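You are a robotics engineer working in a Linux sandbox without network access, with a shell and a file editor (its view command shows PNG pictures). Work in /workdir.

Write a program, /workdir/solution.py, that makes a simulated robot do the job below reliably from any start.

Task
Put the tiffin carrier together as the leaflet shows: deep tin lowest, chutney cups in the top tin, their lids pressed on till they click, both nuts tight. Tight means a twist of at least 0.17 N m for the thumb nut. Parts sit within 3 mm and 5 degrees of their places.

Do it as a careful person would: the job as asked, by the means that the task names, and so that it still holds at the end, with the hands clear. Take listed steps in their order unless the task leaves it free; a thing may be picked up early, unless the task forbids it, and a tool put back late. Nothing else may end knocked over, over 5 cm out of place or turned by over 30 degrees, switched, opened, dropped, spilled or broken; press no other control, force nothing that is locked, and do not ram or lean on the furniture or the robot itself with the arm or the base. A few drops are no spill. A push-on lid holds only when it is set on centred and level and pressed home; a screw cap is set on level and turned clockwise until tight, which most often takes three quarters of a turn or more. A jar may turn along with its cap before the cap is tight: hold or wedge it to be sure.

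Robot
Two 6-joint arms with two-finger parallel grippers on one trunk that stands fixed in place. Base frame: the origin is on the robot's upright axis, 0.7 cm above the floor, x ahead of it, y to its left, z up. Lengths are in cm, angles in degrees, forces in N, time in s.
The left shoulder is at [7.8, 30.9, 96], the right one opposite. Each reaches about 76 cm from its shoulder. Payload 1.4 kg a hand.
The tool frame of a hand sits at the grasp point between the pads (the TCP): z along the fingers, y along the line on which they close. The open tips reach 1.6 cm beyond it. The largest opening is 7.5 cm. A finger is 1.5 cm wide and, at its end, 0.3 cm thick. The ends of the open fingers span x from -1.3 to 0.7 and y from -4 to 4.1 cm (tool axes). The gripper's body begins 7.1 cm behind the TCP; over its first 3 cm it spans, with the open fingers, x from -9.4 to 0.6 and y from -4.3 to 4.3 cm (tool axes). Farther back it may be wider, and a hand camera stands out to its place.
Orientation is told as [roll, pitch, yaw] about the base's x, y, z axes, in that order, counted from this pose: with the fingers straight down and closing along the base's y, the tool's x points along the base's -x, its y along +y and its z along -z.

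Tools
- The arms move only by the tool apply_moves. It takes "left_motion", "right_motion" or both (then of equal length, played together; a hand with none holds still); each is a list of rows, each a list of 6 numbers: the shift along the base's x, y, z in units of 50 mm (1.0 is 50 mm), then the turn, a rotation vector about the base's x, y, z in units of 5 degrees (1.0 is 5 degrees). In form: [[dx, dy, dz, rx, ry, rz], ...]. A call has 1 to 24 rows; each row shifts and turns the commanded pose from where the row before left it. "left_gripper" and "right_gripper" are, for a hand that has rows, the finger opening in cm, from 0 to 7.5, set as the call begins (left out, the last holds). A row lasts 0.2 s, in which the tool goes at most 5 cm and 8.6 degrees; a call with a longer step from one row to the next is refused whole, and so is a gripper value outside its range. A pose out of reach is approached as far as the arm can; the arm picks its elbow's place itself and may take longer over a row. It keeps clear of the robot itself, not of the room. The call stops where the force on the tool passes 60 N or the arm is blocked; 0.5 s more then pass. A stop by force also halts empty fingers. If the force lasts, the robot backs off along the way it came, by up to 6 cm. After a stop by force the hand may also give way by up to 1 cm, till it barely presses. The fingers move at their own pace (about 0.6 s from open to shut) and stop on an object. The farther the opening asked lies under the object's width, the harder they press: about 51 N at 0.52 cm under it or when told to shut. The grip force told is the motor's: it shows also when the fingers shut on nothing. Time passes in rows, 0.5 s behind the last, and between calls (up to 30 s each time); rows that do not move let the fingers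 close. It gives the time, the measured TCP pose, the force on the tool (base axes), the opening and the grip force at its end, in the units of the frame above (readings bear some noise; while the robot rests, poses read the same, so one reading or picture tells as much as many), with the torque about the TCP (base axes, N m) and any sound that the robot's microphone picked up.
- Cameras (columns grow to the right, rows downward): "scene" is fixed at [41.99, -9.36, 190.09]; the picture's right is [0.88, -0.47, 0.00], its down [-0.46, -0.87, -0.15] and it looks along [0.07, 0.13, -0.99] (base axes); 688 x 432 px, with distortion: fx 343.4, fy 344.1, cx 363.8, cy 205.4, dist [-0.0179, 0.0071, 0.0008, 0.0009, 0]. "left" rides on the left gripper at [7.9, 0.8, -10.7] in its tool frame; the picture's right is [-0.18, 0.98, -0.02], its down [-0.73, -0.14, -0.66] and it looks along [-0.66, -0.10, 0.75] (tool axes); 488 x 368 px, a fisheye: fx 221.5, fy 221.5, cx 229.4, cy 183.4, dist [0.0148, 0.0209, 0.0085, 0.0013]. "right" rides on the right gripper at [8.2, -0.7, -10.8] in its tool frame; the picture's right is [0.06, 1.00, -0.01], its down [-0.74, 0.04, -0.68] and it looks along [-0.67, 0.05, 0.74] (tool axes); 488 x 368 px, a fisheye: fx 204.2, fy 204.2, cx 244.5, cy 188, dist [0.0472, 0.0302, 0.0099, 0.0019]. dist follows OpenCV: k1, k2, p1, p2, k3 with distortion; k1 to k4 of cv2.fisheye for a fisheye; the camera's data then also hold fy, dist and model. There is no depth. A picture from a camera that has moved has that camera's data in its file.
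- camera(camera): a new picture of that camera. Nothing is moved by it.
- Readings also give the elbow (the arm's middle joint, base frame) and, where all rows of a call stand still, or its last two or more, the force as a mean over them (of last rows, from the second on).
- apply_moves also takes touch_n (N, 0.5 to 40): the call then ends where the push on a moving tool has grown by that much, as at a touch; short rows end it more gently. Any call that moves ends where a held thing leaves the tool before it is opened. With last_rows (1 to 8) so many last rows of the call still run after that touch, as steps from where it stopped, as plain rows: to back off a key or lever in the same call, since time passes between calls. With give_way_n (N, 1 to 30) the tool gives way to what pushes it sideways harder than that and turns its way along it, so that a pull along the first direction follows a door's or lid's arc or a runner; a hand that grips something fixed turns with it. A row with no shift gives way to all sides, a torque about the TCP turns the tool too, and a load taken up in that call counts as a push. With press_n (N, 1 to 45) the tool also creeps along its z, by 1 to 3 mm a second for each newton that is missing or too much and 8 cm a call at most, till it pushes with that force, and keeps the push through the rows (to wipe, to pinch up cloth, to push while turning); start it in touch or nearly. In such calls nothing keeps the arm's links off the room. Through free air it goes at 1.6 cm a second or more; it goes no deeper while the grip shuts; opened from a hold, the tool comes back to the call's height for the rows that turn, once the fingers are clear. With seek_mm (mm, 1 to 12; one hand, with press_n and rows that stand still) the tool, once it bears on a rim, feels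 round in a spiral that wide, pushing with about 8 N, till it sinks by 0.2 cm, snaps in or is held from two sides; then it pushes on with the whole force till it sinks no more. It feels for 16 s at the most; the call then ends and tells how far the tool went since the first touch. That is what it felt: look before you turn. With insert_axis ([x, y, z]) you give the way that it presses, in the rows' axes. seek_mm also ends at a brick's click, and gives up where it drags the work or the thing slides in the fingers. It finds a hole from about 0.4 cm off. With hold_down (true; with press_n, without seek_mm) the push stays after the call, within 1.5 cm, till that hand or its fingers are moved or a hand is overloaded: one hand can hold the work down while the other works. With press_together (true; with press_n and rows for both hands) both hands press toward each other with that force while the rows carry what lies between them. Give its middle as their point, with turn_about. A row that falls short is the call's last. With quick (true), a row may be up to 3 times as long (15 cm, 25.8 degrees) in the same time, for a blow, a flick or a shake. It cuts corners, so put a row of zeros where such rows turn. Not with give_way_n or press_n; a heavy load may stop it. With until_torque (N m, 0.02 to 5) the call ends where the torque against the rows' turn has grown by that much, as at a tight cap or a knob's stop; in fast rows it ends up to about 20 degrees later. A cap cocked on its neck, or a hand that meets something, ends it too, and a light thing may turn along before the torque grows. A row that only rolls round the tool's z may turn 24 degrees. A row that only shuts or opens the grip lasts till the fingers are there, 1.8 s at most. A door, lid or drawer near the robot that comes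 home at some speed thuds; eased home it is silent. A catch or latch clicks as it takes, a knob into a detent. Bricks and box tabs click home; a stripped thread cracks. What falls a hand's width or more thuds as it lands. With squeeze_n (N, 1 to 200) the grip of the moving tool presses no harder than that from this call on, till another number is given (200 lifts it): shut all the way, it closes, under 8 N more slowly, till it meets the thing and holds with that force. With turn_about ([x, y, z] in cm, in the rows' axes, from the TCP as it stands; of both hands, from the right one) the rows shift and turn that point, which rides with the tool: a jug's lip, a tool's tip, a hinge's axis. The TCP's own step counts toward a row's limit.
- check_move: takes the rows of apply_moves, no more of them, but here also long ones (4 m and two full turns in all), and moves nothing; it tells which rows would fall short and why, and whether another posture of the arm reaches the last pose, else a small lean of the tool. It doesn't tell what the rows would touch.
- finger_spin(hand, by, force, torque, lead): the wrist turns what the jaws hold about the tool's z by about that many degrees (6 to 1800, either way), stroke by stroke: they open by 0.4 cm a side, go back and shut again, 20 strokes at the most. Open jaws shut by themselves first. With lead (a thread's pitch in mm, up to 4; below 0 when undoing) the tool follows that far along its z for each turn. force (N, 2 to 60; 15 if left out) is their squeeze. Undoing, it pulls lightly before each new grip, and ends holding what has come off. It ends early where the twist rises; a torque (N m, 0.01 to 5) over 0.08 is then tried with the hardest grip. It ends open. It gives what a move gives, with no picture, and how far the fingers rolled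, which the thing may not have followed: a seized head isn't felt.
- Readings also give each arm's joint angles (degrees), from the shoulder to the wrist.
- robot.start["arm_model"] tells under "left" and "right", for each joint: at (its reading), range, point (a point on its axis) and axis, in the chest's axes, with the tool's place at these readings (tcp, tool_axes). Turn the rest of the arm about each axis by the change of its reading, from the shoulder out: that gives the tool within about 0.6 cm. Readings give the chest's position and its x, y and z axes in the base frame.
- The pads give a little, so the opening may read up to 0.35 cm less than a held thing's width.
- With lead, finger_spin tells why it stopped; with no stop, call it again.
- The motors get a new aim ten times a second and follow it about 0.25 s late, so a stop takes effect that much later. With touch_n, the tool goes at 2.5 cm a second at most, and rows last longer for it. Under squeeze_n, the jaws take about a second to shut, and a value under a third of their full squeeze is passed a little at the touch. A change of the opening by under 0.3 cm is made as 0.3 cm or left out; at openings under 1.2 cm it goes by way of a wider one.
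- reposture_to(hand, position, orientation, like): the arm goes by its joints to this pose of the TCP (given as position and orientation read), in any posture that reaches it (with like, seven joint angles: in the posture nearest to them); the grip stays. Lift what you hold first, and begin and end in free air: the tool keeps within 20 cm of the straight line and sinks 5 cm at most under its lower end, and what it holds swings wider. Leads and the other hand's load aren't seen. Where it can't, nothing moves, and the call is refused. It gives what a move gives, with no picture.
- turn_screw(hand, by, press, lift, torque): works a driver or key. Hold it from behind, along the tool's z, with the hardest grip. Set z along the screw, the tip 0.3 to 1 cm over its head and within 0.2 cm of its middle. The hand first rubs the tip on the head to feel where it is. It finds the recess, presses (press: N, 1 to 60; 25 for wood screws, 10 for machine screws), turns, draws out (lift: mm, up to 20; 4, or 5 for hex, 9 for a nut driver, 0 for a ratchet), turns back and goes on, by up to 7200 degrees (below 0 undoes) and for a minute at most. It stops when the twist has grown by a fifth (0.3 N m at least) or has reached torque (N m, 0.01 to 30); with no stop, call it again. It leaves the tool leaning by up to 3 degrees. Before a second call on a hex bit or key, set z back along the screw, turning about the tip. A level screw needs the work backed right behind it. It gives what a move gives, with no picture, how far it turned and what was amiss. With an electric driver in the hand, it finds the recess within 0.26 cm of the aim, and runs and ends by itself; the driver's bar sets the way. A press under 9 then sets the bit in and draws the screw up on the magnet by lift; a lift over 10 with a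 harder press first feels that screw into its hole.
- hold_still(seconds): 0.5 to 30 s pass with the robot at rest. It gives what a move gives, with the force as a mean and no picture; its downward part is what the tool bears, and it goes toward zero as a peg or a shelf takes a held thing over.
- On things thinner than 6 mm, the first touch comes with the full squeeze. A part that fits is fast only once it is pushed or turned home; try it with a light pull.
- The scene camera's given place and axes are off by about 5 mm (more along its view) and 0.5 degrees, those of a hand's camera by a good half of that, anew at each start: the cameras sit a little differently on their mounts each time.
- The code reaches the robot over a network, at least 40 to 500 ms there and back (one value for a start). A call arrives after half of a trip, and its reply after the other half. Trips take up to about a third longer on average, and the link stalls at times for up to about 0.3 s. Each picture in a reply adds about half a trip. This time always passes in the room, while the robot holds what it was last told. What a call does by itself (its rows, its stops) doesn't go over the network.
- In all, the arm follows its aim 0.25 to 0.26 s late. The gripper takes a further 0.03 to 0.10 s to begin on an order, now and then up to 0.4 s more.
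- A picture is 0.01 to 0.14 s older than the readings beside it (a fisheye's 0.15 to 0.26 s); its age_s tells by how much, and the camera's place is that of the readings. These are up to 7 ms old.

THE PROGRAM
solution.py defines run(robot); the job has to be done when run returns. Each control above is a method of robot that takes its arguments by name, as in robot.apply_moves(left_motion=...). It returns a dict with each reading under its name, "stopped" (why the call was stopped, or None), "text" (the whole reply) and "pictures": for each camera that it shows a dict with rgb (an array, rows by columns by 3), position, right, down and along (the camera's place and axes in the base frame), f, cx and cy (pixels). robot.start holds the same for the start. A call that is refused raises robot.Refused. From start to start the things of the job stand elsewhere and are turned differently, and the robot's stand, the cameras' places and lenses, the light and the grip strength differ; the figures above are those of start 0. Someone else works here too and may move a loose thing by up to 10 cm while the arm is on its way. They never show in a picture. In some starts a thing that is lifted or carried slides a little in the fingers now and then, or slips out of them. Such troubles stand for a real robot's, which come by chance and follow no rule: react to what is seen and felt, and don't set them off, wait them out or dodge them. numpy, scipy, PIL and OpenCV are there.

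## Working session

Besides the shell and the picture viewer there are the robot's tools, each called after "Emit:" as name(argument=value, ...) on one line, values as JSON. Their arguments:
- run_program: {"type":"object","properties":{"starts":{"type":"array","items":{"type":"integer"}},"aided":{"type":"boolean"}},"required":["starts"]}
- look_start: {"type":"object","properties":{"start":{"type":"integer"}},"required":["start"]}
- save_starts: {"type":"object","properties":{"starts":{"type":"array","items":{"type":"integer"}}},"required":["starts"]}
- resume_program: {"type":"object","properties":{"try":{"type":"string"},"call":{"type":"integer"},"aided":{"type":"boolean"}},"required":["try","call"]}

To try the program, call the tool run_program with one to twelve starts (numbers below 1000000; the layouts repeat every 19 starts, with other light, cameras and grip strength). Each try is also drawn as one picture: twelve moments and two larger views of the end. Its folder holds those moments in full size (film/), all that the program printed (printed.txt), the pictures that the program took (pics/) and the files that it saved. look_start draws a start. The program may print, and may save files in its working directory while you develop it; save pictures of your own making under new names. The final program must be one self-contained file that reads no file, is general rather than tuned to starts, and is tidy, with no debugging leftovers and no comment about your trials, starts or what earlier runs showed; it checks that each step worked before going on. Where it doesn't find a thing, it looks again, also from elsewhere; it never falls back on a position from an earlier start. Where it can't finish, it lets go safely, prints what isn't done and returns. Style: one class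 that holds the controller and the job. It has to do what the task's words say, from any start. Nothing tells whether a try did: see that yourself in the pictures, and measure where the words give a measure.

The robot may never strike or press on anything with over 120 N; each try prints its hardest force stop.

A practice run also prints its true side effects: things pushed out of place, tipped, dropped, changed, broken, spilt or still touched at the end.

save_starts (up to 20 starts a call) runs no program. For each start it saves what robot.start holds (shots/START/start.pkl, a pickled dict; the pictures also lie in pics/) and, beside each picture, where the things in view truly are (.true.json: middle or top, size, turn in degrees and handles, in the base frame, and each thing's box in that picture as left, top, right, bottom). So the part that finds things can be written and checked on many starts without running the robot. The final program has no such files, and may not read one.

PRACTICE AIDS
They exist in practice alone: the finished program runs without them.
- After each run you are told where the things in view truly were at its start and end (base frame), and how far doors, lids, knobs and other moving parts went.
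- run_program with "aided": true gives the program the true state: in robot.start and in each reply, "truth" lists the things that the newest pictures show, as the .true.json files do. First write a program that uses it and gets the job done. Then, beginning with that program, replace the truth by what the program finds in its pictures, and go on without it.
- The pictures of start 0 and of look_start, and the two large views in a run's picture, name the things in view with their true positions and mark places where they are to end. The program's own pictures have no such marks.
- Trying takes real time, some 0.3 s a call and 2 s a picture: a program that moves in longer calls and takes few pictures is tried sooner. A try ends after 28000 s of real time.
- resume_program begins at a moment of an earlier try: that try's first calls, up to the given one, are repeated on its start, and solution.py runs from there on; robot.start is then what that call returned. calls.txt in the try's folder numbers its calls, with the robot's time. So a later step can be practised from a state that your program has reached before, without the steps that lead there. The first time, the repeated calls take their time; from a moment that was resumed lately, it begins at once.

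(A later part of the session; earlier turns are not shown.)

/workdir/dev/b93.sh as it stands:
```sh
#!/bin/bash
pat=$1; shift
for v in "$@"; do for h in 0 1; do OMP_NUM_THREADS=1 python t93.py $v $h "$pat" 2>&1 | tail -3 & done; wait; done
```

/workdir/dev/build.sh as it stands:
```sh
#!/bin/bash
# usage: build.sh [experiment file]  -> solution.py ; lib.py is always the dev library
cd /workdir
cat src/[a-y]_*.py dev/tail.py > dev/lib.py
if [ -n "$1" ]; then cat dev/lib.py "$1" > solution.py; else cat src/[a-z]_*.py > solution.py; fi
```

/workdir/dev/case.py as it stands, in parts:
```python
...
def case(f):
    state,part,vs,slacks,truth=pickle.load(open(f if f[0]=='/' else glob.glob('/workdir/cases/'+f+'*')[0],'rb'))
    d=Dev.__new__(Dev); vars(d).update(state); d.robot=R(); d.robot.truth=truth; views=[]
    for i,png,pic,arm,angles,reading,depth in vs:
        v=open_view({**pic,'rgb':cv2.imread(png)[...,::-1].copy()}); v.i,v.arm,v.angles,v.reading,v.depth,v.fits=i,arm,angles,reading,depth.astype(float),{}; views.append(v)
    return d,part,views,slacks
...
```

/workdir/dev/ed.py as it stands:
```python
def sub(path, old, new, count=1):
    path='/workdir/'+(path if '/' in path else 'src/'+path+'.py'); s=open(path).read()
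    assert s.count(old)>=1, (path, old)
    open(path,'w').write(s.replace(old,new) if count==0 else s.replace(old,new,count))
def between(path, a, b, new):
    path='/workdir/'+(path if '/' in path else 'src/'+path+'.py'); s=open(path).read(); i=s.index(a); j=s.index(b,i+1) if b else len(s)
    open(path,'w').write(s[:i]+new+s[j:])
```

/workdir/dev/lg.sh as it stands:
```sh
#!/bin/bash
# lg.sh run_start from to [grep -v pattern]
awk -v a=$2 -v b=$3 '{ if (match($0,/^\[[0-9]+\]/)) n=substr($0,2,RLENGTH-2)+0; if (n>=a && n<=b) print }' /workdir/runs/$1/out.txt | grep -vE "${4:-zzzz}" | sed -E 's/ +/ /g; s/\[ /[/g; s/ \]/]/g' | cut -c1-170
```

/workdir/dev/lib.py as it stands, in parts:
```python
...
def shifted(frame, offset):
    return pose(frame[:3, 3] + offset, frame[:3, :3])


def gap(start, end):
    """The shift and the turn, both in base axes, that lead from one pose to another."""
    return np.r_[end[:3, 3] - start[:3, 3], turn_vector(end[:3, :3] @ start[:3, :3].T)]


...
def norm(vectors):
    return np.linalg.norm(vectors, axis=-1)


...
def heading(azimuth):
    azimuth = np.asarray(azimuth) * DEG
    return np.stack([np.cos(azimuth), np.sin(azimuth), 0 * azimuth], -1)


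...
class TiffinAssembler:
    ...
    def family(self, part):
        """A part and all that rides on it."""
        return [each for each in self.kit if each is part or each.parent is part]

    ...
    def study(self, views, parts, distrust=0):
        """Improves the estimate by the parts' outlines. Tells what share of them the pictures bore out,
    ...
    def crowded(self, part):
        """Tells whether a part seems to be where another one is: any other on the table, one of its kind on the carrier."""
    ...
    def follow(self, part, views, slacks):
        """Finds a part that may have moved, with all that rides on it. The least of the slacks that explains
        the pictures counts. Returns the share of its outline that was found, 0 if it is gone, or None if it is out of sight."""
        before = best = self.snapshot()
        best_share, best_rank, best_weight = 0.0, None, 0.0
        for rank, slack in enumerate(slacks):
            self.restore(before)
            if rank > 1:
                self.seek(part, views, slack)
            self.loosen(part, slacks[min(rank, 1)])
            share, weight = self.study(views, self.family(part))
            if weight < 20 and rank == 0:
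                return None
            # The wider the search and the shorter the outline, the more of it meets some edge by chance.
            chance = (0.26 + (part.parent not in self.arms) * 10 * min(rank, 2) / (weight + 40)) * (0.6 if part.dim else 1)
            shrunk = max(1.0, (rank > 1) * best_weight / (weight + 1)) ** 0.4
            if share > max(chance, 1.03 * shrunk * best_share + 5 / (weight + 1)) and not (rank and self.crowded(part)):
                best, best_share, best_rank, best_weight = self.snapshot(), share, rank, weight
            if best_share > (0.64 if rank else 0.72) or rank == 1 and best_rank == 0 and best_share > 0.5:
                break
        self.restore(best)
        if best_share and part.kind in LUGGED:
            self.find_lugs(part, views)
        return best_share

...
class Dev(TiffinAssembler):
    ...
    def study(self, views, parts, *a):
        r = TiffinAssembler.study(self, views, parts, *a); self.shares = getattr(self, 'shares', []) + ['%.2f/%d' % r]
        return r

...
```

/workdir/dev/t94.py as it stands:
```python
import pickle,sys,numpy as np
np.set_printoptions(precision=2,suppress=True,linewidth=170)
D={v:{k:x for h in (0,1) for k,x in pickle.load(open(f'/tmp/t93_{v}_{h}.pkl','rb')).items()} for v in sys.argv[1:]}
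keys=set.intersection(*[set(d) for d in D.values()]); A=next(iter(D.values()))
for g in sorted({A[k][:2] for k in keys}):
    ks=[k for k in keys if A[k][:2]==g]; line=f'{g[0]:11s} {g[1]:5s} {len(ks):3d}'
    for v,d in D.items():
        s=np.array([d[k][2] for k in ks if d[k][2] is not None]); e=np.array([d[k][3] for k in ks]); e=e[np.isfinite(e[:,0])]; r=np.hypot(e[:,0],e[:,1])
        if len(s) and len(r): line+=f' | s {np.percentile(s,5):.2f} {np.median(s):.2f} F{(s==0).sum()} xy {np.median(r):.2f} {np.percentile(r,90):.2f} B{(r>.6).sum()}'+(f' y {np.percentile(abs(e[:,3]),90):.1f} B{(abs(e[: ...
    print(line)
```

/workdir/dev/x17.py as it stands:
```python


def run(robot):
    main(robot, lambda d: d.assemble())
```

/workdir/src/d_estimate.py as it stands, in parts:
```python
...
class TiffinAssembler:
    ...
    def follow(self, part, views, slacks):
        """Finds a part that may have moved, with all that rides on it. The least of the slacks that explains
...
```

```bash
cd /workdir/dev; bash lg.sh 038_start141 948 1176 "follow frame|frame true" | cut -c1-130 | head -64; bash lg.sh 038_start135 1473 2155 "seat error|true|lower|plan|shut" | grep -B14 -A6 "Setback"
```

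```text
[948] follow cup lid 0.44/76 0.58/71 0.60/79 0.59/79 moved [0.23 0.07 0.11] [2.1 1.3 -0.5] 
[954] follow cup lid 0.70/101 0.69/100 moved [0.02 0.02 0.] [-0.5 -0.3 0.] 
[961] lower 0.04 of 0.00 in 7 calls miss [0.06 0.03] lag [0.06 0.2 0.14]
[964] follow cup lid 0.59/102 0.62/103 moved [0.02 0.01 -0.05] [-0.3 -0.3 0.1] 
[983] shake [0.08 0.02 0.01]
[991] shake [-0.17 -0.11 -0.01]
[995] shake [0.03 -0.07 0.05]
[998] lower 0.12 of 0.77 in 34 calls miss [-0.06 -0.01] lag [0.38 0.58 1.28]
[1002] follow cup lid 0.56/53 0.55/43 moved [-0.02 0. -0.02] [-0.5 0.1 0.2] 
[1002] seat error cup lid [0.11 0.58] z/s 13.45
[1002] cup lid true [41.9, 0.5, 86.8] -97.0 2 err [-0.23 0.03 -0.08] yaw -76.6 tilt 0.4
[1002] frame true [44.9, 0.5, 81.1] -91.0 0 err [-0.1 -0.02 -0.23] yaw -0.3 tilt 0.1
[1004] lower -0.04 of 0.00 in 1 calls miss [0.05 0.12] lag [0.07 0.2 -0.27]
[1007] follow cup lid 0.51/102 0.66/97 moved [0.11 -0. 0.03] [-0.9 1.7 -0.1] 
[1026] shake [0.01 -0.11 0.01]
[1032] shake [-0.19 0.01 0.02]
[1035] shake [-0.05 -0.05 0.03]
[1038] lower 0.03 of 0.77 in 31 calls miss [0.16 0.09] lag [0.38 0.42 0.83]
[1042] follow cup lid 0.50/67 0.63/30 moved [-0.06 0.02 -0.04] [0.3 -0.1 0.2] 
[1042] seat error cup lid [0.05 0.59] z/s 13.46
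[1042] cup lid true [42.0, 0.6, 86.9] -97.0 1 err [-0.35 -0.03 -0.16] yaw -76.8 tilt 1.0
[1042] frame true [44.9, 0.5, 81.1] -91.0 0 err [-0.23 -0.03 -0.22] yaw -0.6 tilt 0.1
[1047] lower 0.02 of 0.00 in 4 calls miss [0.08 0.04] lag [0.1 0.16 0.01]
[1050] follow cup lid 0.54/100 0.65/96 moved [0.01 -0. 0.07] [0.2 1.5 0.1] 
[1060] shake [0.15 0.04 -0.01]
[1070] shake [-0.22 -0.19 0.05]
[1076] shake [-0.06 0.08 0.02]
[1079] lower 0.03 of 0.77 in 29 calls miss [0.05 0.06] lag [0.37 0.48 0.97]
[1083] follow cup lid 0.46/41 0.54/35 moved [-0.01 -0.01 -0.05] [0.6 0. -0.] 
[1083] seat error cup lid [0.12 0.61] z/s 13.47
[1083] cup lid true [41.9, 0.7, 86.9] -96.0 0 err [-0.35 -0.08 -0.14] yaw -76.3 tilt 1.0
[1083] frame true [44.9, 0.5, 81.1] -91.0 0 err [-0.26 -0.03 -0.22] yaw -0.6 tilt 0.1
[1088] follow cup lid 0.65/100 0.70/87 moved [0.05 -0. -0.] [-0.2 0.1 0.1] 
[1094] lower 0.26 of 0.00 in 6 calls miss [0.04 -0.01] lag [0.1 0.2 0.03]
[1097] follow cup lid 0.52/96 0.53/86 moved [-0.04 0.02 0.01] [-0.2 -0.2 -0.5] 
[1115] shake [0.17 0.07 0.05]
[1123] shake [-0.06 -0.05 0.]
[1127] shake [0.05 -0.07 0.01]
[1130] lower 0.07 of 0.77 in 33 calls miss [0.1 0.06] lag [0.56 0.57 1.33]
[1134] follow cup lid 0.53/55 0.52/46 moved [-0.03 0.04 -0.03] [-0.1 -0.3 -0.1] 
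[1134] seat error cup lid [0.25 0.6] z/s 13.47
[1134] cup lid true [42.1, 0.7, 86.9] -99.0 1 err [-0.44 0.08 -0.14] yaw -77.3 tilt 0.6
[1134] frame true [44.9, 0.5, 81.1] -91.0 0 err [-0.28 -0.03 -0.21] yaw -0.6 tilt 0.1
[1138] lower 0.18 of 0.00 in 3 calls miss [0.01 0.11] lag [-0.01 0.35 -0.49]
[1141] follow cup lid 0.52/102 0.62/98 0.65/99 0.64/100 moved [0.07 -0.03 0.08] [-0.1 2.3 0.] 
[1160] shake [-0.18 -0.15 -0.25]
[1166] lower 0.51 of 0.77 in 25 calls miss [0.27 0.13] lag [0.49 0.43 0.93]
[1170] follow cup lid 0.50/26 0.53/25 moved [0.01 -0. -0.03] [-0. 0.1 0.] 
[1170] seat error cup lid [0.05 0.15] z/s 13.02
[1170] cup lid true [42.0, 0.6, 86.4] -97.0 0 err [-0.38 -0.04 -0.09] yaw -77.5 tilt 0.6
[1170] frame true [44.9, 0.5, 81.1] -91.0 0 err [-0.27 -0.04 -0.21] yaw -0.7 tilt 0.2
[1482] follow nut 0.48/56 0.55/50 0.57/56 0.56/56 moved [0.03 -0.01 0.02] [0. -0. 0.] 
[1491] follow nut 0.52/64 0.57/60 moved [0.02 -0.02 0.03] [0.1 -0.2 0.] 
[1511] follow nut 0.43/49 0.49/52 0.61/50 0.57/47 moved [0.7 0.35 -0.18] [-2.3 -9.3 -1.6] 
[1518] follow nut 0.57/65 0.59/64 moved [0.01 -0.08 0.11] [-1.2 -0.2 -0.1] 
[1518] follow frame 0.36/1534 0.38/1485 0.33/1525 moved [-0.01 0.01 -0.] [-0. -0. -1.] 
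[1524] follow nut 0.58/65 0.61/66 moved [-0.01 -0.08 0.08] [-0.8 0. -0.1] 
[1524] follow frame 0.39/1505 0.38/1522 0.38/1496 moved [0.01 -0.04 -0.] [-0. -0. -0.2] 
[1543] TIP 0.05
[1564] follow frame 0.38/1466 0.40/1467 0.39/1475 moved [-0.05 0.03 -0.] [-0. -0. 0.] 
[1564] follow nut 0.44/48 0.46/48 moved [-0. -0. 0.01] [0.3 -0.2 0.] 
[1571] follow frame 0.39/1532 0.38/1529 0.37/1539 moved [0.02 -0.01 -0.] [0. 0. -0.] 
[1571] follow nut 0.42/53 0.44/68 0.44/67 0.41/67 moved [0. -0.01 0.01] [-0.2 -0.3 0.] 
[1580] follow frame 0.36/661 0.33/595 0.34/664 moved [-0. -0. 0.] [0. 0. 0.] 
[1585] follow frame 0.26/570 0.23/451 0.24/486 moved [0. 0. 0.] [0. 0. 0.] FAILED
Setback: the carrier is not where it was
[1625] follow frame 0.41/5192 0.41/5191 0.41/5197 moved [-0.14 0.03 0.] [-0. 0. 0.2] 
[1628] follow frame 0.48/1045 0.48/1032 0.46/1050 moved [-0. 0.02 -0.] [0. 0. 0.] 
[1628] follow nut 0.54/63 0.55/63 moved [0. -0.01 -0.] [0.1 -0. 0.] 
[1634] follow frame 0.40/644 0.41/634 0.30/636 moved [-0.01 -0.01 0.] [0. -0. 0.1] 
[1644] follow frame 0.41/577 0.36/479 0.40/582 moved [-0. 0. 0.] [0. -0. 0.] 
[1656] follow frame 0.37/473 0.33/391 0.34/393 moved [-0.04 -0. 0.] [0. 0. 0.1] 
```

```bash
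cd /workdir/dev; cat > t96.py <<'EOF'
import glob,re,numpy as np
for f in sorted(glob.glob('/workdir/runs/03[68]_*/out.txt')):
    v=[]
    for l in open(f):
        if 'follow frame' in l:
            s=[(float(a),int(b)) for a,b in re.findall(r'(\d\.\d\d)/(\d+)',l)]
            v.append((max(s),l.split()[0]))
    v.sort(); print(f[14:27],' '.join(f'{c}{s[0]}/{s[1]}' for s,c in v[:5]))
EOF
python t96.py; cat > t97.py <<'EOF'
from case import *
import sys
rng=np.random.default_rng(0); out=[]
for f in [f for f in sorted(glob.glob('/workdir/cases/038*frame*')) if int(f.split('_')[2])>1000][::4]:
    d,p,vs,sl=case(f); d.say=lambda *a:None
    p.local=shifted(p.local,rng.uniform(4,9)*heading(rng.uniform(0,360))); a=p.local; d.follow(p,vs,sl)
    if norm(gap(a,p.local)[:3])<3: out.append(max(float(s[:4]) for s in d.shares))
print(len(out),np.sort(out))
EOF
OMP_NUM_THREADS=1 python t97.py
```

```text
036_start113/ [1400]0.22/1191 [1354]0.27/1211 [1347]0.28/1244 [1407]0.32/1132 [1447]0.33/983
036_start114/ [1430]0.4/1497 [1916]0.4/1681 [1585]0.43/989 [1889]0.44/935 [1852]0.45/947
036_start115/ [1455]0.32/1644 [2379]0.38/670 [1142]0.39/1310 [1137]0.39/1331 [1919]0.39/1429
036_start116/ [1976]0.32/1120 [1861]0.32/1153 [1955]0.33/1124 [1914]0.33/1128 [1872]0.33/1147
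036_start117/ [1673]0.29/1069 [1525]0.29/1108 [1730]0.3/1075 [1547]0.3/1119 [1589]0.3/1125
036_start118/ [1797]0.31/1089 [1677]0.32/1065 [1835]0.32/1097 [1734]0.32/1115 [1787]0.32/1164
036_start121/ [1655]0.4/1052 [1763]0.41/1074 [1630]0.42/1048 [2079]0.43/368 [1521]0.43/677
036_start126/ [395]0.42/716 [438]0.43/829 [508]0.43/1335 [343]0.44/553 [451]0.44/811
036_start128/ [1325]0.37/390 [2047]0.37/1134 [1439]0.37/1483 [2104]0.38/1112 [1784]0.38/1714
036_start130/ [1567]0.35/388 [1446]0.35/1293 [2263]0.37/342 [1283]0.39/1481 [1535]0.39/1914
036_start131/ [2162]0.34/960 [1640]0.35/974 [1648]0.37/1076 [1632]0.38/1057 [1656]0.38/1090
038_start133/ [1604]0.39/1036 [1469]0.41/1669 [1612]0.42/1058 [1620]0.43/1014 [1628]0.44/1052
038_start134/ [2640]0.36/1113 [801]0.36/1134 [3086]0.36/1708 [756]0.37/944 [805]0.37/1131
038_start135/ [1585]0.26/570 [2109]0.32/1039 [1903]0.32/1082 [1809]0.32/1125 [1760]0.33/1142
038_start136/ [1528]0.43/1501 [2160]0.43/1585 [1779]0.45/987 [1787]0.45/1016 [1808]0.46/960
038_start137/ [1537]0.34/1114 [2091]0.35/1127 [2105]0.35/1522 [2081]0.35/1525 [1545]0.36/1114
038_start138/ [1389]0.32/1583 [1528]0.39/948 [1545]0.39/950 [1881]0.4/653 [1537]0.4/945
038_start139/ [2331]0.39/1037 [1500]0.4/1610 [1648]0.41/1099 [1669]0.41/1126 [1842]0.42/1063
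038_start140/ [1495]0.41/1616 [1646]0.42/1163 [1668]0.44/1135 [2195]0.45/576 [1903]0.45/1082
038_start141/ [454]0.35/808 [1238]0.4/1488 [509]0.41/760 [545]0.41/835 [657]0.41/1188
038_start142/ [1617]0.43/1118 [1480]0.43/1709 [1715]0.44/1102 [1691]0.44/1105 [1707]0.44/1109
038_start143/ [1624]0.28/1066 [1632]0.32/1071 [1681]0.32/1088 [1650]0.32/1095 [1713]0.32/1103
75 [0.02 0.04 0.05 0.06 0.06 0.06 0.06 0.06 0.06 0.06 0.07 0.07 0.07 0.07 0.07 0.07 0.07 0.08 0.08 0.09 0.09 0.09 0.09 0.09 0.09 0.09 0.09 0.09 0.09 0.09 0.09 0.1  0.1
 0.1  0.1  0.1  0.1  0.1  0.11 0.11 0.11 0.11 0.11 0.11 0.12 0.12 0.12 0.12 0.12 0.13 0.14 0.14 0.14 0.14 0.14 0.15 0.16 0.16 0.16 0.19 0.19 0.19 0.19 0.19 0.2  0.21
 0.21 0.23 0.23 0.24 0.24 0.27 0.27 0.27 0.3 ]
```

```bash
cd /workdir/dev; cat > e.py <<'EOF'
from ed import *
sub('d_estimate', """        best_share, best_rank, best_weight = 0.0, None, 0.0
""", """        family, best_share, best_rank, best_weight = self.family(part), 0.0, None, 0.0
""")
sub('d_estimate', "share, weight = self.study(views, self.family(part))\n            if weight < 20", "share, weight = self.study(views, family)\n            if weight < 20")
sub('d_estimate', """            chance = (0.26 + (part.parent not in self.arms) * 10 * min(rank, 2) / (weight + 40)) * (0.6 if part.dim else 1)
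            shrunk = max(1.0, (rank > 1) * best_weight / (weight + 1)) ** 0.4
            if share > max(chance, 1.03 * shrunk * best_share + 5 / (weight + 1)) and not (rank and self.crowded(part)):
""", """            chance = 0.265 - 0.005 * len(family) + (part.parent not in self.arms) * 10 * min(rank, 2) / (weight + 40)
            shrunk = max(1.0, (rank > 1) * best_weight / (weight + 1)) ** 0.4
            needed = max(chance * (0.6 if part.dim else 1), 1.03 * shrunk * best_share + 5 / (weight + 1))
            if share > needed and not (rank and self.crowded(part)):
""")
EOF
python e.py; cd ..; bash dev/build.sh dev/x17.py; cp dev/lib.py dev/libs/lib039.py; cd dev; bash b93.sh "start135_1" n; python t94.py o n
```

```text
cup lid     held    1 | s 0.49 0.49 F0 xy 0.04 0.04 B0 | s 0.49 0.49 F0 xy 0.04 0.04 B0
cup lid     on      1 | s 0.75 0.75 F0 xy 0.04 0.04 B0 | s 0.75 0.75 F0 xy 0.04 0.04 B0
frame       table  35 | s 0.37 0.47 F0 xy 0.20 0.28 B0 y 0.9 B0 | s 0.38 0.47 F0 xy 0.20 0.28 B0 y 0.9 B0
handle      held    4 | s 0.52 0.55 F0 xy 0.14 0.26 B0 y 0.5 B0 | s 0.52 0.55 F0 xy 0.14 0.26 B0 y 0.5 B0
handle      on      1 | s 0.59 0.59 F0 xy 0.21 0.21 B0 y 0.0 B0 | s 0.59 0.59 F0 xy 0.21 0.21 B0 y 0.0 B0
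handle      table   2 | s 0.78 0.79 F0 xy 0.38 0.39 B0 y 1.0 B0 | s 0.78 0.79 F0 xy 0.38 0.39 B0 y 1.0 B0
nut         held    4 | s 0.32 0.47 F0 xy 0.13 0.15 B0 | s 0.32 0.47 F0 xy 0.13 0.15 B0
nut         on      1 | s 0.47 0.47 F0 xy 0.11 0.11 B0 | s 0.47 0.47 F0 xy 0.11 0.11 B0
nut         table   4 | s 0.48 0.53 F0 xy 0.22 0.23 B0 | s 0.48 0.53 F0 xy 0.22 0.23 B0
tiffin lid  held    4 | s 0.56 0.60 F0 xy 0.14 0.22 B0 y 0.3 B0 | s 0.56 0.60 F0 xy 0.14 0.22 B0 y 0.3 B0
tiffin lid  on      1 | s 0.53 0.53 F0 xy 0.08 0.08 B0 y 0.0 B0 | s 0.53 0.53 F0 xy 0.08 0.08 B0 y 0.0 B0
tiffin lid  table   2 | s 0.74 0.75 F0 xy 0.16 0.19 B0 y 0.2 B0 | s 0.74 0.75 F0 xy 0.16 0.19 B0 y 0.2 B0
```

Emit:
run_program(starts=[144,145,146,147,148,149,150,151,152,153,160], aided=true)

```text
start 144: the program ran to its end; ended at 2600 s after 2180 calls; force stops 0; side effects: none; picture: runs/039_start144/film.png
truly, at the start (base frame, cm): tiffin frame middle [55.4, -2.3, 81.6], turned -117.0 degrees; deep tiffin tin middle [53.9, 32.3, 77.1], turned -3.0 degrees; shallow tiffin tin middle [70.0, 30.8, 76.3], turned 26.0 degrees; top tiffin tin middle [68.4, 14.7, 76.8], turned -54.0 degrees; tiffin lid middle [52.2, 18.7, 75.6], turned -178.0 degrees; tiffin handle middle [63.0, -21.4, 76.8], turned 74.0 degrees; chutney cup middle [43.3, 2.8, 75.0], turned -55.0 degrees; chutney cup middle [45.1, -4.6, 75.0], turned -69.0 degrees; chutney cup middle [38.3, -27.0, 75.5], turned -67.0 degrees; cup lid middle [51.1, -14.9, 74.7], turned 102.0 degrees; cup lid middle [49.6, -23.9, 74.7], turned -101.0 degrees; cup lid middle [43.9, -40.4, 73.9], turned -152.0 degrees; thumb nut middle [44.0, -22.8, 75.0], turned 15.0 degrees; thumb nut middle [54.2, -40.8, 74.1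], turned -103.0 degrees; cup board middle [53.6, -24.2, 73.9], turned -99.0 degrees
truly, at the end (base frame, cm): tiffin frame middle [48.1, -2.8, 81.6], turned -101.0 degrees; deep tiffin tin middle [48.1, -2.8, 77.3], turned -101.0 degrees; shallow tiffin tin middle [48.1, -2.7, 81.7], turned 79.0 degrees; top tiffin tin middle [48.1, -2.8, 85.8], turned -101.0 degrees; tiffin lid middle [48.2, -2.8, 89.0], turned 79.0 degrees; tiffin handle middle [48.2, -2.8, 91.1], turned 79.0 degrees; thumb nut middle [46.8, -9.7, 89.6], turned 160.0 degrees; thumb nut middle [49.4, 4.1, 89.6], turned 26.0 degrees
truly, parts that move: brown carton back bottom flap turns from 90 (shut) to 0 (open) degrees: 0 at the start, 0 to 0 on the way, 0 at the end
 0.1
[2178] CHECKPOINT 18
[2178] STEP 19 empty_hands [] t=2595
[2180] CHECKPOINT 19
The tiffin carrier is put together.
[2180] real 6295 s, cpu 165 s

start 145: the program ran to its end; ended at 2740 s after 2422 calls; force stops 0; side effects: none; picture: runs/039_start145/film.png
truly, at the start (base frame, cm): tiffin frame middle [59.7, 4.0, 81.7], turned -81.0 degrees; deep tiffin tin middle [54.5, 20.6, 77.2], turned -123.0 degrees; shallow tiffin tin middle [53.4, 34.4, 76.4], turned 167.0 degrees; top tiffin tin middle [68.4, 19.8, 77.0], turned -51.0 degrees; tiffin lid middle [70.0, 34.4, 75.7], turned -51.0 degrees; tiffin handle middle [66.3, -23.1, 77.0], turned 82.0 degrees; chutney cup middle [38.6, -20.2, 75.2], turned 49.0 degrees; chutney cup middle [50.2, -30.2, 76.1], turned 61.0 degrees; chutney cup middle [41.4, -9.8, 75.2], turned 81.0 degrees; cup lid middle [48.6, 4.0, 74.1], turned -79.0 degrees; cup lid middle [52.7, -18.6, 75.0], turned -36.0 degrees; cup lid middle [40.2, -29.0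, 74.6], turned -66.0 degrees; thumb nut middle [53.4, -33.4, 74.5], turned -27.0 degrees; thumb nut middle [61.7, -17.3, 75.2], turned 136.0 degrees; cup board middle [56.2, -20.8, 74.1], turned -96.0 degrees
truly, at the end (base frame, cm): tiffin frame middle [51.6, 0.4, 81.7], turned -95.0 degrees; deep tiffin tin middle [51.6, 0.5, 77.5], turned -94.0 degrees; shallow tiffin tin middle [51.6, 0.4, 81.8], turned 86.0 degrees; top tiffin tin middle [51.6, 0.4, 85.8], turned -94.0 degrees; tiffin lid middle [51.7, 0.3, 89.0], turned -95.0 degrees; tiffin handle middle [51.7, 0.3, 91.0], turned 85.0 degrees; thumb nut middle [52.2, 7.3, 89.6], turned 76.0 degrees; thumb nut middle [51.1, -6.5, 89.5], turned -160.0 degrees
truly, parts that move: brown carton back bottom flap turns from 90 (shut) to 0 (open) degrees: 0 at the start, 0 to 0 on the way, 0 at the end; brown carton right bottom flap turns from 90 (shut) to 0 (open) degrees: -0 at the start, -0 to -0 on the way, -0 at the end
 0.2
[2420] CHECKPOINT 18
[2420] STEP 19 empty_hands [] t=2735
[2422] CHECKPOINT 19
The tiffin carrier is put together.
[2422] real 7299 s, cpu 177 s

start 146: the program ran to its end; ended at 2615 s after 2322 calls; force stops 0; side effects: none; picture: runs/039_start146/film.png
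truly, at the start (base frame, cm): tiffin frame middle [50.9, 2.0, 81.1], turned -92.0 degrees; deep tiffin tin middle [49.5, 23.1, 76.8], turned -158.0 degrees; shallow tiffin tin middle [51.6, 35.8, 76.0], turned 17.0 degrees; top tiffin tin middle [63.8, 18.1, 76.6], turned -57.0 degrees; tiffin lid middle [66.8, 32.4, 75.3], turned -57.0 degrees; tiffin handle middle [57.5, -26.0, 76.6], turned 75.0 degrees; chutney cup middle [37.4, -27.4, 75.7], turned 13.0 degrees; chutney cup middle [42.2, -15.5, 75.7], turned -97.0 degrees; chutney cup middle [40.7, -4.0, 74.8], turned 127.0 degrees; cup lid middle [50.9, -15.3, 74.6], turned 121.0 degrees; cup lid middle [46.7, -19.9, 74.6], turned 155.0 degrees; cup lid middle [37.4, -37.6, 73.8], turned 3.0 degrees; thumb nut middle [43.5, 9.5, 74.0], turned -65.0 degrees; thumb nut middle [35.8, -15.7, 74.9], turned -151.0 degrees; cup board middle [47.4, -22.3, 73.8], turned -102.0 degrees; tin board middle [58.2, 26.8, 73.7], turned -102.0 degrees
truly, at the end (base frame, cm): tiffin frame middle [42.8, -0.6, 81.1], turned -98.0 degrees; deep tiffin tin middle [42.8, -0.5, 77.0], turned 82.0 degrees; shallow tiffin tin middle [42.7, -0.5, 81.2], turned -98.0 degrees; top tiffin tin middle [42.8, -0.5, 85.2], turned -98.0 degrees; tiffin lid middle [42.8, -0.5, 88.3], turned -98.0 degrees; tiffin handle middle [42.8, -0.5, 90.3], turned 81.0 degrees; thumb nut middle [41.8, -7.3, 88.8], turned -114.0 degrees; thumb nut middle [43.7, 6.1, 88.9], turned 27.0 degrees
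truly, parts that move: brown carton back wall turns from 90 (shut) to 0 (open) degrees: 178 at the start, 178 to 178 on the way, 178 at the end; brown carton back top flap turns from 90 (shut) to 0 (open) degrees: 0 at the start, 0 to 0 on the way, 0 at the end; brown carton back bottom flap turns from 90 (shut) to 0 (open) degrees: 0 at the start, 0 to 0 on the way, 0 at the end
 0.2
[2320] CHECKPOINT 18
[2320] STEP 19 empty_hands [] t=2610
[2322] CHECKPOINT 19
The tiffin carrier is put together.
[2322] real 6882 s, cpu 195 s

start 147: the program ran to its end; ended at 2959 s after 2238 calls; force stops 0; side effects: none; picture: runs/039_start147/film.png
truly, at the start (base frame, cm): tiffin frame middle [52.7, -3.6, 81.5], turned -72.0 degrees; deep tiffin tin middle [43.9, 16.4, 77.0], turned 116.0 degrees; shallow tiffin tin middle [45.9, 31.6, 76.2], turned 55.0 degrees; top tiffin tin middle [61.5, 14.4, 76.7], turned -50.0 degrees; tiffin lid middle [64.5, 28.4, 75.5], turned -58.0 degrees; tiffin handle middle [55.0, -27.3, 76.6], turned 66.0 degrees; chutney cup middle [33.5, -16.8, 75.4], turned 93.0 degrees; chutney cup middle [46.0, -17.8, 75.7], turned 38.0 degrees; chutney cup middle [29.2, -30.2, 75.0], turned -103.0 degrees; cup lid middle [37.7, -8.6, 73.9], turned -56.0 degrees; cup lid middle [41.4, -25.8, 74.6], turned 40.0 degrees; cup lid middle [45.6, -43.0, 73.9], turned -43.0 degrees; thumb nut middle [51.2, -21.1, 74.9], turned -16.0 degrees; thumb nut middle [30.8, -42.6, 74.1], turned -45.0 degrees; cup board middle [46.2, -27.0, 73.8], turned -99.0 degrees; tin board middle [54.2, 23.0, 73.8], turned -95.0 degrees
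truly, at the end (base frame, cm): tiffin frame middle [50.1, -2.1, 81.5], turned -94.0 degrees; deep tiffin tin middle [50.1, -2.2, 77.2], turned 86.0 degrees; shallow tiffin tin middle [50.1, -2.0, 81.6], turned -94.0 degrees; top tiffin tin middle [50.1, -2.1, 85.6], turned -94.0 degrees; tiffin lid middle [50.1, -2.1, 88.9], turned -94.0 degrees; tiffin handle middle [50.1, -2.2, 90.9], turned 86.0 degrees; thumb nut middle [50.6, 4.8, 89.4], turned 50.0 degrees; thumb nut middle [49.6, -9.1, 89.4], turned 9.0 degrees; cup board middle [46.2, -27.0, 73.8], turned -99.0 degrees
truly, parts that move: brown carton back bottom flap turns from 90 (shut) to 0 (open) degrees: 0 at the start, 0 to 0 on the way, 0 at the end
 0.2
[2236] CHECKPOINT 18
[2236] STEP 19 empty_hands [] t=2954
[2238] CHECKPOINT 19
The tiffin carrier is put together.
[2238] real 7343 s, cpu 206 s

start 148: the program ran to its end; ended at 2758 s after 2110 calls; force stops 0; side effects: none; picture: runs/039_start148/film.png
truly, at the start (base frame, cm): tiffin frame middle [50.8, -9.0, 81.8], turned -90.0 degrees; deep tiffin tin middle [45.5, 10.5, 77.5], turned -17.0 degrees; shallow tiffin tin middle [54.5, 31.9, 76.5], turned -2.0 degrees; top tiffin tin middle [62.3, 6.5, 77.2], turned -58.0 degrees; tiffin lid middle [71.4, 26.5, 75.7], turned -96.0 degrees; tiffin handle middle [54.5, -35.7, 77.2], turned 78.0 degrees; chutney cup middle [32.3, -22.6, 76.0], turned 151.0 degrees; chutney cup middle [41.2, -10.7, 75.5], turned -129.0 degrees; chutney cup middle [35.6, -33.0, 76.3], turned -77.0 degrees; cup lid middle [27.8, -45.7, 74.4], turned 5.0 degrees; cup lid middle [45.4, -30.2, 75.2], turned 145.0 degrees; cup lid middle [39.3, -41.9, 75.2], turned -175.0 degrees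; thumb nut middle [50.6, -29.4, 75.4], turned 60.0 degrees; thumb nut middle [51.3, -22.7, 75.4], turned 64.0 degrees; cup board middle [45.3, -32.4, 74.4], turned -103.0 degrees; tin board middle [56.8, 15.3, 74.4], turned -103.0 degrees
truly, at the end (base frame, cm): tiffin frame middle [43.6, -7.1, 81.8], turned -105.0 degrees; deep tiffin tin middle [43.6, -7.1, 77.7], turned 76.0 degrees; shallow tiffin tin middle [43.7, -7.1, 81.9], turned -105.0 degrees; top tiffin tin middle [43.7, -7.0, 85.9], turned -123.0 degrees; tiffin lid middle [43.7, -7.1, 89.0], turned -105.0 degrees; tiffin handle middle [43.7, -7.1, 91.0], turned 75.0 degrees; thumb nut middle [41.9, -13.7, 89.5], turned -178.0 degrees; thumb nut middle [45.3, -0.5, 89.6], turned 5.0 degrees; cup board middle [45.3, -32.4, 74.4], turned -103.0 degrees
truly, parts that move: brown carton back bottom flap turns from 90 (shut) to 0 (open) degrees: 0 at the start, 0 to 0 on the way, 0 at the end; brown carton back wall turns from 90 (shut) to 0 (open) degrees: 178 at the start, 178 to 178 on the way, 178 at the end
 0.2
[2108] CHECKPOINT 18
[2108] STEP 19 empty_hands [] t=2753
[2110] CHECKPOINT 19
The tiffin carrier is put together.
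[2110] real 6092 s, cpu 224 s

start 149: the program ran to its end; ended at 3542 s after 2308 calls; force stops 0; side effects: none; picture: runs/039_start149/film.png
truly, at the start (base frame, cm): tiffin frame middle [52.1, 15.7, 81.1], turned -86.0 degrees; deep tiffin tin middle [42.9, 33.0, 76.7], turned -147.0 degrees; shallow tiffin tin middle [41.0, 56.4, 75.8], turned -31.0 degrees; top tiffin tin middle [58.1, 35.9, 76.4], turned -40.0 degrees; tiffin lid middle [60.2, 60.0, 74.9], turned -170.0 degrees; tiffin handle middle [61.6, -5.3, 76.3], turned 106.0 degrees; chutney cup middle [49.6, -15.2, 75.4], turned 4.0 degrees; chutney cup middle [54.7, -25.6, 74.6], turned 161.0 degrees; chutney cup middle [40.2, -5.0, 75.4], turned 47.0 degrees; cup lid middle [54.9, 2.9, 74.3], turned -158.0 degrees; cup lid middle [49.2, -6.4, 74.3], turned 147.0 degrees; cup lid middle [38.1, 10.5, 73.5], turned -148.0 degrees; thumb nut middle [46.9, -21.2, 73.8], turned -3.0 degrees; thumb nut middle [63.6, -17.8, 73.8], turned -157.0 degrees; tin board middle [49.6, 43.0, 73.5], turned -85.0 degrees
truly, at the end (base frame, cm): tiffin frame middle [43.4, 13.7, 81.1], turned -79.0 degrees; deep tiffin tin middle [43.4, 13.8, 76.8], turned 101.0 degrees; shallow tiffin tin middle [43.4, 13.9, 81.2], turned -79.0 degrees; top tiffin tin middle [43.5, 13.8, 85.2], turned -79.0 degrees; tiffin lid middle [43.5, 13.7, 88.3], turned 101.0 degrees; tiffin handle middle [43.5, 13.7, 90.4], turned 101.0 degrees; thumb nut middle [42.1, 20.5, 89.0], turned 130.0 degrees; thumb nut middle [44.7, 6.9, 88.9], turned 91.0 degrees; tin board middle [49.6, 43.0, 73.5], turned -85.0 degrees
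truly, parts that move: brown carton back bottom flap turns from 90 (shut) to 0 (open) degrees: 0 at the start, 0 to 0 on the way, 0 at the end
 0.1
[2306] CHECKPOINT 18
[2306] STEP 19 empty_hands [] t=3537
[2308] CHECKPOINT 19
The tiffin carrier is put together.
[2308] real 8480 s, cpu 212 s

start 150: the program ran to its end; ended at 2941 s after 2179 calls; force stops 0; side effects: none; picture: runs/039_start150/film.png
truly, at the start (base frame, cm): tiffin frame middle [60.0, 0.5, 82.4], turned -79.0 degrees; deep tiffin tin middle [44.5, 20.0, 78.2], turned 14.0 degrees; shallow tiffin tin middle [44.8, 35.5, 77.4], turned 178.0 degrees; top tiffin tin middle [62.9, 18.8, 78.0], turned -44.0 degrees; tiffin lid middle [60.6, 35.1, 76.7], turned 133.0 degrees; tiffin handle middle [63.3, -19.9, 77.8], turned 75.0 degrees; chutney cup middle [48.9, -15.0, 76.9], turned -99.0 degrees; chutney cup middle [39.3, -23.6, 76.2], turned -19.0 degrees; chutney cup middle [45.0, -34.9, 76.2], turned -61.0 degrees; cup lid middle [41.4, -3.7, 75.1], turned 61.0 degrees; cup lid middle [54.6, -22.3, 75.8], turned -58.0 degrees; cup lid middle [43.8, -11.4, 75.6], turned 132.0 degrees; thumb nut middle [50.9, -43.6, 75.3], turned -174.0 degrees; thumb nut middle [58.2, -12.9, 76.1], turned 9.0 degrees; cup board middle [55.7, -21.6, 75.1], turned -88.0 degrees; tin board middle [54.6, 26.7, 75.1], turned -89.0 degrees
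truly, at the end (base frame, cm): tiffin frame middle [46.3, -2.9, 82.4], turned -103.0 degrees; deep tiffin tin middle [46.3, -2.8, 78.3], turned -102.0 degrees; shallow tiffin tin middle [46.3, -2.8, 82.5], turned 78.0 degrees; top tiffin tin middle [46.3, -2.9, 86.4], turned -102.0 degrees; tiffin lid middle [46.4, -2.9, 89.5], turned 77.0 degrees; tiffin handle middle [46.3, -2.8, 91.5], turned 77.0 degrees; thumb nut middle [47.7, 3.6, 90.0], turned -34.0 degrees; thumb nut middle [44.8, -9.4, 90.0], turned -16.0 degrees
truly, parts that move: brown carton back wall turns from 90 (shut) to 0 (open) degrees: 178 at the start, 178 to 178 on the way, 178 at the end
 0.2
[2177] CHECKPOINT 18
[2177] STEP 19 empty_hands [] t=2936
[2179] CHECKPOINT 19
The tiffin carrier is put together.
[2179] real 6599 s, cpu 183 s

start 151: the program ran to its end; ended at 2385 s after 1999 calls; force stops 0; side effects: none; picture: runs/039_start151/film.png
truly, at the start (base frame, cm): tiffin frame middle [51.6, 7.5, 81.6], turned -89.0 degrees; deep tiffin tin middle [45.1, 25.4, 77.1], turned 123.0 degrees; shallow tiffin tin middle [47.5, 41.2, 76.2], turned 171.0 degrees; top tiffin tin middle [61.9, 24.2, 76.8], turned -54.0 degrees; tiffin lid middle [62.3, 40.9, 75.5], turned 120.0 degrees; tiffin handle middle [55.9, -19.5, 76.8], turned 71.0 degrees; chutney cup middle [31.5, -22.9, 75.6], turned 3.0 degrees; chutney cup middle [32.4, -31.2, 75.0], turned -120.0 degrees; chutney cup middle [45.3, -33.5, 75.0], turned -50.0 degrees; cup lid middle [49.2, -10.2, 74.7], turned -145.0 degrees; cup lid middle [44.1, -15.6, 74.7], turned 38.0 degrees; cup lid middle [34.4, -11.9, 74.7], turned 144.0 degrees; thumb nut middle [34.1, 2.0, 74.1], turned 144.0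 degrees; thumb nut middle [71.6, -21.5, 74.1], turned -14.0 degrees; cup board middle [46.5, -15.1, 73.9], turned -100.0 degrees; tin board middle [55.5, 32.9, 73.9], turned -99.0 degrees
truly, at the end (base frame, cm): tiffin frame middle [44.1, 5.0, 81.6], turned -90.0 degrees; deep tiffin tin middle [44.1, 5.1, 77.3], turned 90.0 degrees; shallow tiffin tin middle [44.1, 5.1, 81.7], turned 90.0 degrees; top tiffin tin middle [44.1, 5.0, 85.8], turned -90.0 degrees; tiffin lid middle [44.1, 4.9, 89.0], turned 90.0 degrees; tiffin handle middle [44.1, 4.9, 91.1], turned 90.0 degrees; thumb nut middle [44.1, 12.0, 89.7], turned -14.0 degrees; thumb nut middle [44.0, -2.0, 89.5], turned 40.0 degrees
 0.2
[1997] CHECKPOINT 18
[1997] STEP 19 empty_hands [] t=2380
[1999] CHECKPOINT 19
The tiffin carrier is put together.
[1999] real 5549 s, cpu 162 s

start 152: the program ran to its end; ended at 3090 s after 2254 calls; force stops 0; side effects: none; picture: runs/039_start152/film.png
truly, at the start (base frame, cm): tiffin frame middle [59.6, -3.3, 81.5], turned -103.0 degrees; deep tiffin tin middle [52.1, 32.5, 76.9], turned -72.0 degrees; shallow tiffin tin middle [53.7, 17.7, 76.1], turned -2.0 degrees; top tiffin tin middle [69.4, 14.0, 76.7], turned -49.0 degrees; tiffin lid middle [71.3, 32.0, 75.4], turned 124.0 degrees; tiffin handle middle [66.0, -29.2, 76.6], turned 89.0 degrees; chutney cup middle [48.9, -29.3, 75.7], turned 32.0 degrees; chutney cup middle [41.0, -32.8, 74.9], turned 67.0 degrees; chutney cup middle [48.3, -3.1, 74.9], turned -180.0 degrees; cup lid middle [50.8, -18.9, 74.6], turned 63.0 degrees; cup lid middle [55.4, -27.7, 74.6], turned -107.0 degrees; cup lid middle [50.3, -35.1, 74.6], turned 90.0 degrees; thumb nut middle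 [42.4, -10.8, 74.0], turned -60.0 degrees; thumb nut middle [54.2, -43.8, 74.0], turned -149.0 degrees
truly, at the end (base frame, cm): tiffin frame middle [51.3, -4.9, 81.5], turned -100.0 degrees; deep tiffin tin middle [51.4, -4.9, 77.1], turned -100.0 degrees; shallow tiffin tin middle [51.3, -4.8, 81.6], turned -100.0 degrees; top tiffin tin middle [51.3, -4.9, 85.7], turned -100.0 degrees; tiffin lid middle [51.4, -4.9, 88.9], turned 80.0 degrees; tiffin handle middle [51.4, -4.9, 91.0], turned 80.0 degrees; thumb nut middle [50.1, -11.9, 89.5], turned -105.0 degrees; thumb nut middle [52.5, 2.0, 89.5], turned 112.0 degrees
truly, parts that move: brown carton back wall turns from 90 (shut) to 0 (open) degrees: 178 at the start, 178 to 178 on the way, 178 at the end
 0.2
[2252] CHECKPOINT 18
[2252] STEP 19 empty_hands [] t=3085
[2254] CHECKPOINT 19
The tiffin carrier is put together.
[2254] real 7383 s, cpu 166 s

start 153: the program ran to its end; ended at 4207 s after 3973 calls; force stops 0; side effects: none; picture: runs/039_start153/film.png
truly, at the start (base frame, cm): tiffin frame middle [59.0, -10.8, 81.7], turned -91.0 degrees; deep tiffin tin middle [52.9, 6.2, 77.3], turned 41.0 degrees; shallow tiffin tin middle [55.2, 23.2, 76.4], turned 164.0 degrees; top tiffin tin middle [69.1, 5.9, 77.0], turned -54.0 degrees; tiffin lid middle [74.4, 24.2, 75.7], turned 174.0 degrees; tiffin handle middle [45.9, -35.9, 76.9], turned -71.0 degrees; chutney cup middle [68.9, -47.7, 75.2], turned 124.0 degrees; chutney cup middle [43.8, -18.1, 75.2], turned 96.0 degrees; chutney cup middle [40.5, -29.7, 75.6], turned 105.0 degrees; cup lid middle [43.7, -10.7, 74.0], turned -135.0 degrees; cup lid middle [53.6, -30.5, 74.9], turned -15.0 degrees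; cup lid middle [36.6, -40.6, 74.0], turned 179.0 degrees; thumb nut middle [52.8, -39.8, 75.1], turned 148.0 degrees; thumb nut middle [57.5, -28.1, 75.1], turned -51.0 degrees; cup board middle [54.5, -33.3, 74.0], turned -99.0 degrees; tin board middle [62.4, 15.1, 74.0], turned -99.0 degrees
truly, at the end (base frame, cm): tiffin frame middle [49.2, -11.6, 81.7], turned -104.0 degrees; deep tiffin tin middle [49.2, -11.6, 77.4], turned 76.0 degrees; shallow tiffin tin middle [49.2, -11.6, 81.8], turned 77.0 degrees; top tiffin tin middle [49.2, -11.6, 85.8], turned -103.0 degrees; tiffin lid middle [74.4, 24.2, 75.7], turned 174.0 degrees; tiffin handle middle [46.0, -36.1, 76.9], turned -71.0 degrees; chutney cup middle [50.2, -14.6, 85.5], turned 105.0 degrees; chutney cup middle [51.4, -9.3, 85.5], turned 120.0 degrees; chutney cup middle [46.0, -10.8, 85.5], turned 79.0 degrees; cup lid middle [51.4, -9.3, 87.0], turned 166.0 degrees; cup lid middle [46.5, -24.2, 74.9], turned -6.0 degrees; cup lid middle [46.0, -10.8, 87.0], turned -172.0 degrees; thumb nut middle [52.9, -40.1, 75.1], turned 148.0 degrees; thumb nut middle [57.5, -28.3, 75.1], turned -51.0 degrees; cup board middle [54.5, -33.6, 74.0], turned -98.0 degrees
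truly, parts that move: brown carton back bottom flap turns from 90 (shut) to 0 (open) degrees: 0 at the start, 0 to 0 on the way, 0 at the end; brown carton back wall turns from 90 (shut) to 0 (open) degrees: 178 at the start, 178 to 178 on the way, 178 at the end; brown carton right bottom flap turns from 90 (shut) to 0 (open) degrees: -0 at the start, -0 to -0 on the way, -0 at the end
id of cup 3, tiffin lid, handle, left nut, right nut, tightening the left nut, tightening the right nut, the last check
[3973] real 6953 s, cpu 339 s

start 160: the program ran to its end; ended at 3279 s after 2408 calls; force stops 0; side effects: none; picture: runs/039_start160/film.png
truly, at the start (base frame, cm): tiffin frame middle [55.0, -2.3, 81.1], turned -114.0 degrees; deep tiffin tin middle [49.6, 17.6, 76.7], turned -176.0 degrees; shallow tiffin tin middle [48.6, 34.7, 75.8], turned 44.0 degrees; top tiffin tin middle [64.7, 16.1, 76.4], turned -54.0 degrees; tiffin lid middle [68.2, 32.2, 75.1], turned -17.0 degrees; tiffin handle middle [57.4, -27.3, 76.4], turned 96.0 degrees; chutney cup middle [42.6, -11.0, 75.4], turned 28.0 degrees; chutney cup middle [42.8, -5.5, 74.7], turned 159.0 degrees; chutney cup middle [41.6, -30.7, 75.4], turned 33.0 degrees; cup lid middle [52.6, -14.8, 74.3], turned 53.0 degrees; cup lid middle [47.3, -24.6, 74.3], turned -103.0 degrees; cup lid middle [44.2, 3.1, 73.6], turned 151.0 degrees; thumb nut middle [33.8, -16.5, 73.8], turned -163.0 degrees; thumb nut middle [35.9, -35.6, 73.8], turned 108.0 degrees; cup board middle [49.0, -22.7, 73.5], turned -102.0 degrees; tin board middle [57.9, 25.5, 73.5], turned -99.0 degrees
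truly, at the end (base frame, cm): tiffin frame middle [46.6, 0.9, 81.1], turned -96.0 degrees; deep tiffin tin middle [46.6, 1.0, 76.8], turned 84.0 degrees; shallow tiffin tin middle [46.6, 1.0, 81.1], turned -96.0 degrees; top tiffin tin middle [46.6, 0.9, 85.2], turned -96.0 degrees; tiffin lid middle [46.6, 0.8, 88.3], turned -96.0 degrees; tiffin handle middle [46.6, 0.8, 90.4], turned 84.0 degrees; thumb nut middle [47.3, 7.8, 88.9], turned -176.0 degrees; thumb nut middle [45.8, -6.0, 88.8], turned -7.0 degrees
truly, parts that move: brown carton back bottom flap turns from 90 (shut) to 0 (open) degrees: 0 at the start, 0 to 0 on the way, 0 at the end; brown carton back wall turns from 90 (shut) to 0 (open) degrees: 178 at the start, 178 to 178 on the way, 178 at the end
 0.2
[2406] CHECKPOINT 18
[2406] STEP 19 empty_hands [] t=3273
[2408] CHECKPOINT 19
The tiffin carrier is put together.
[2408] real 7619 s, cpu 183 s
```

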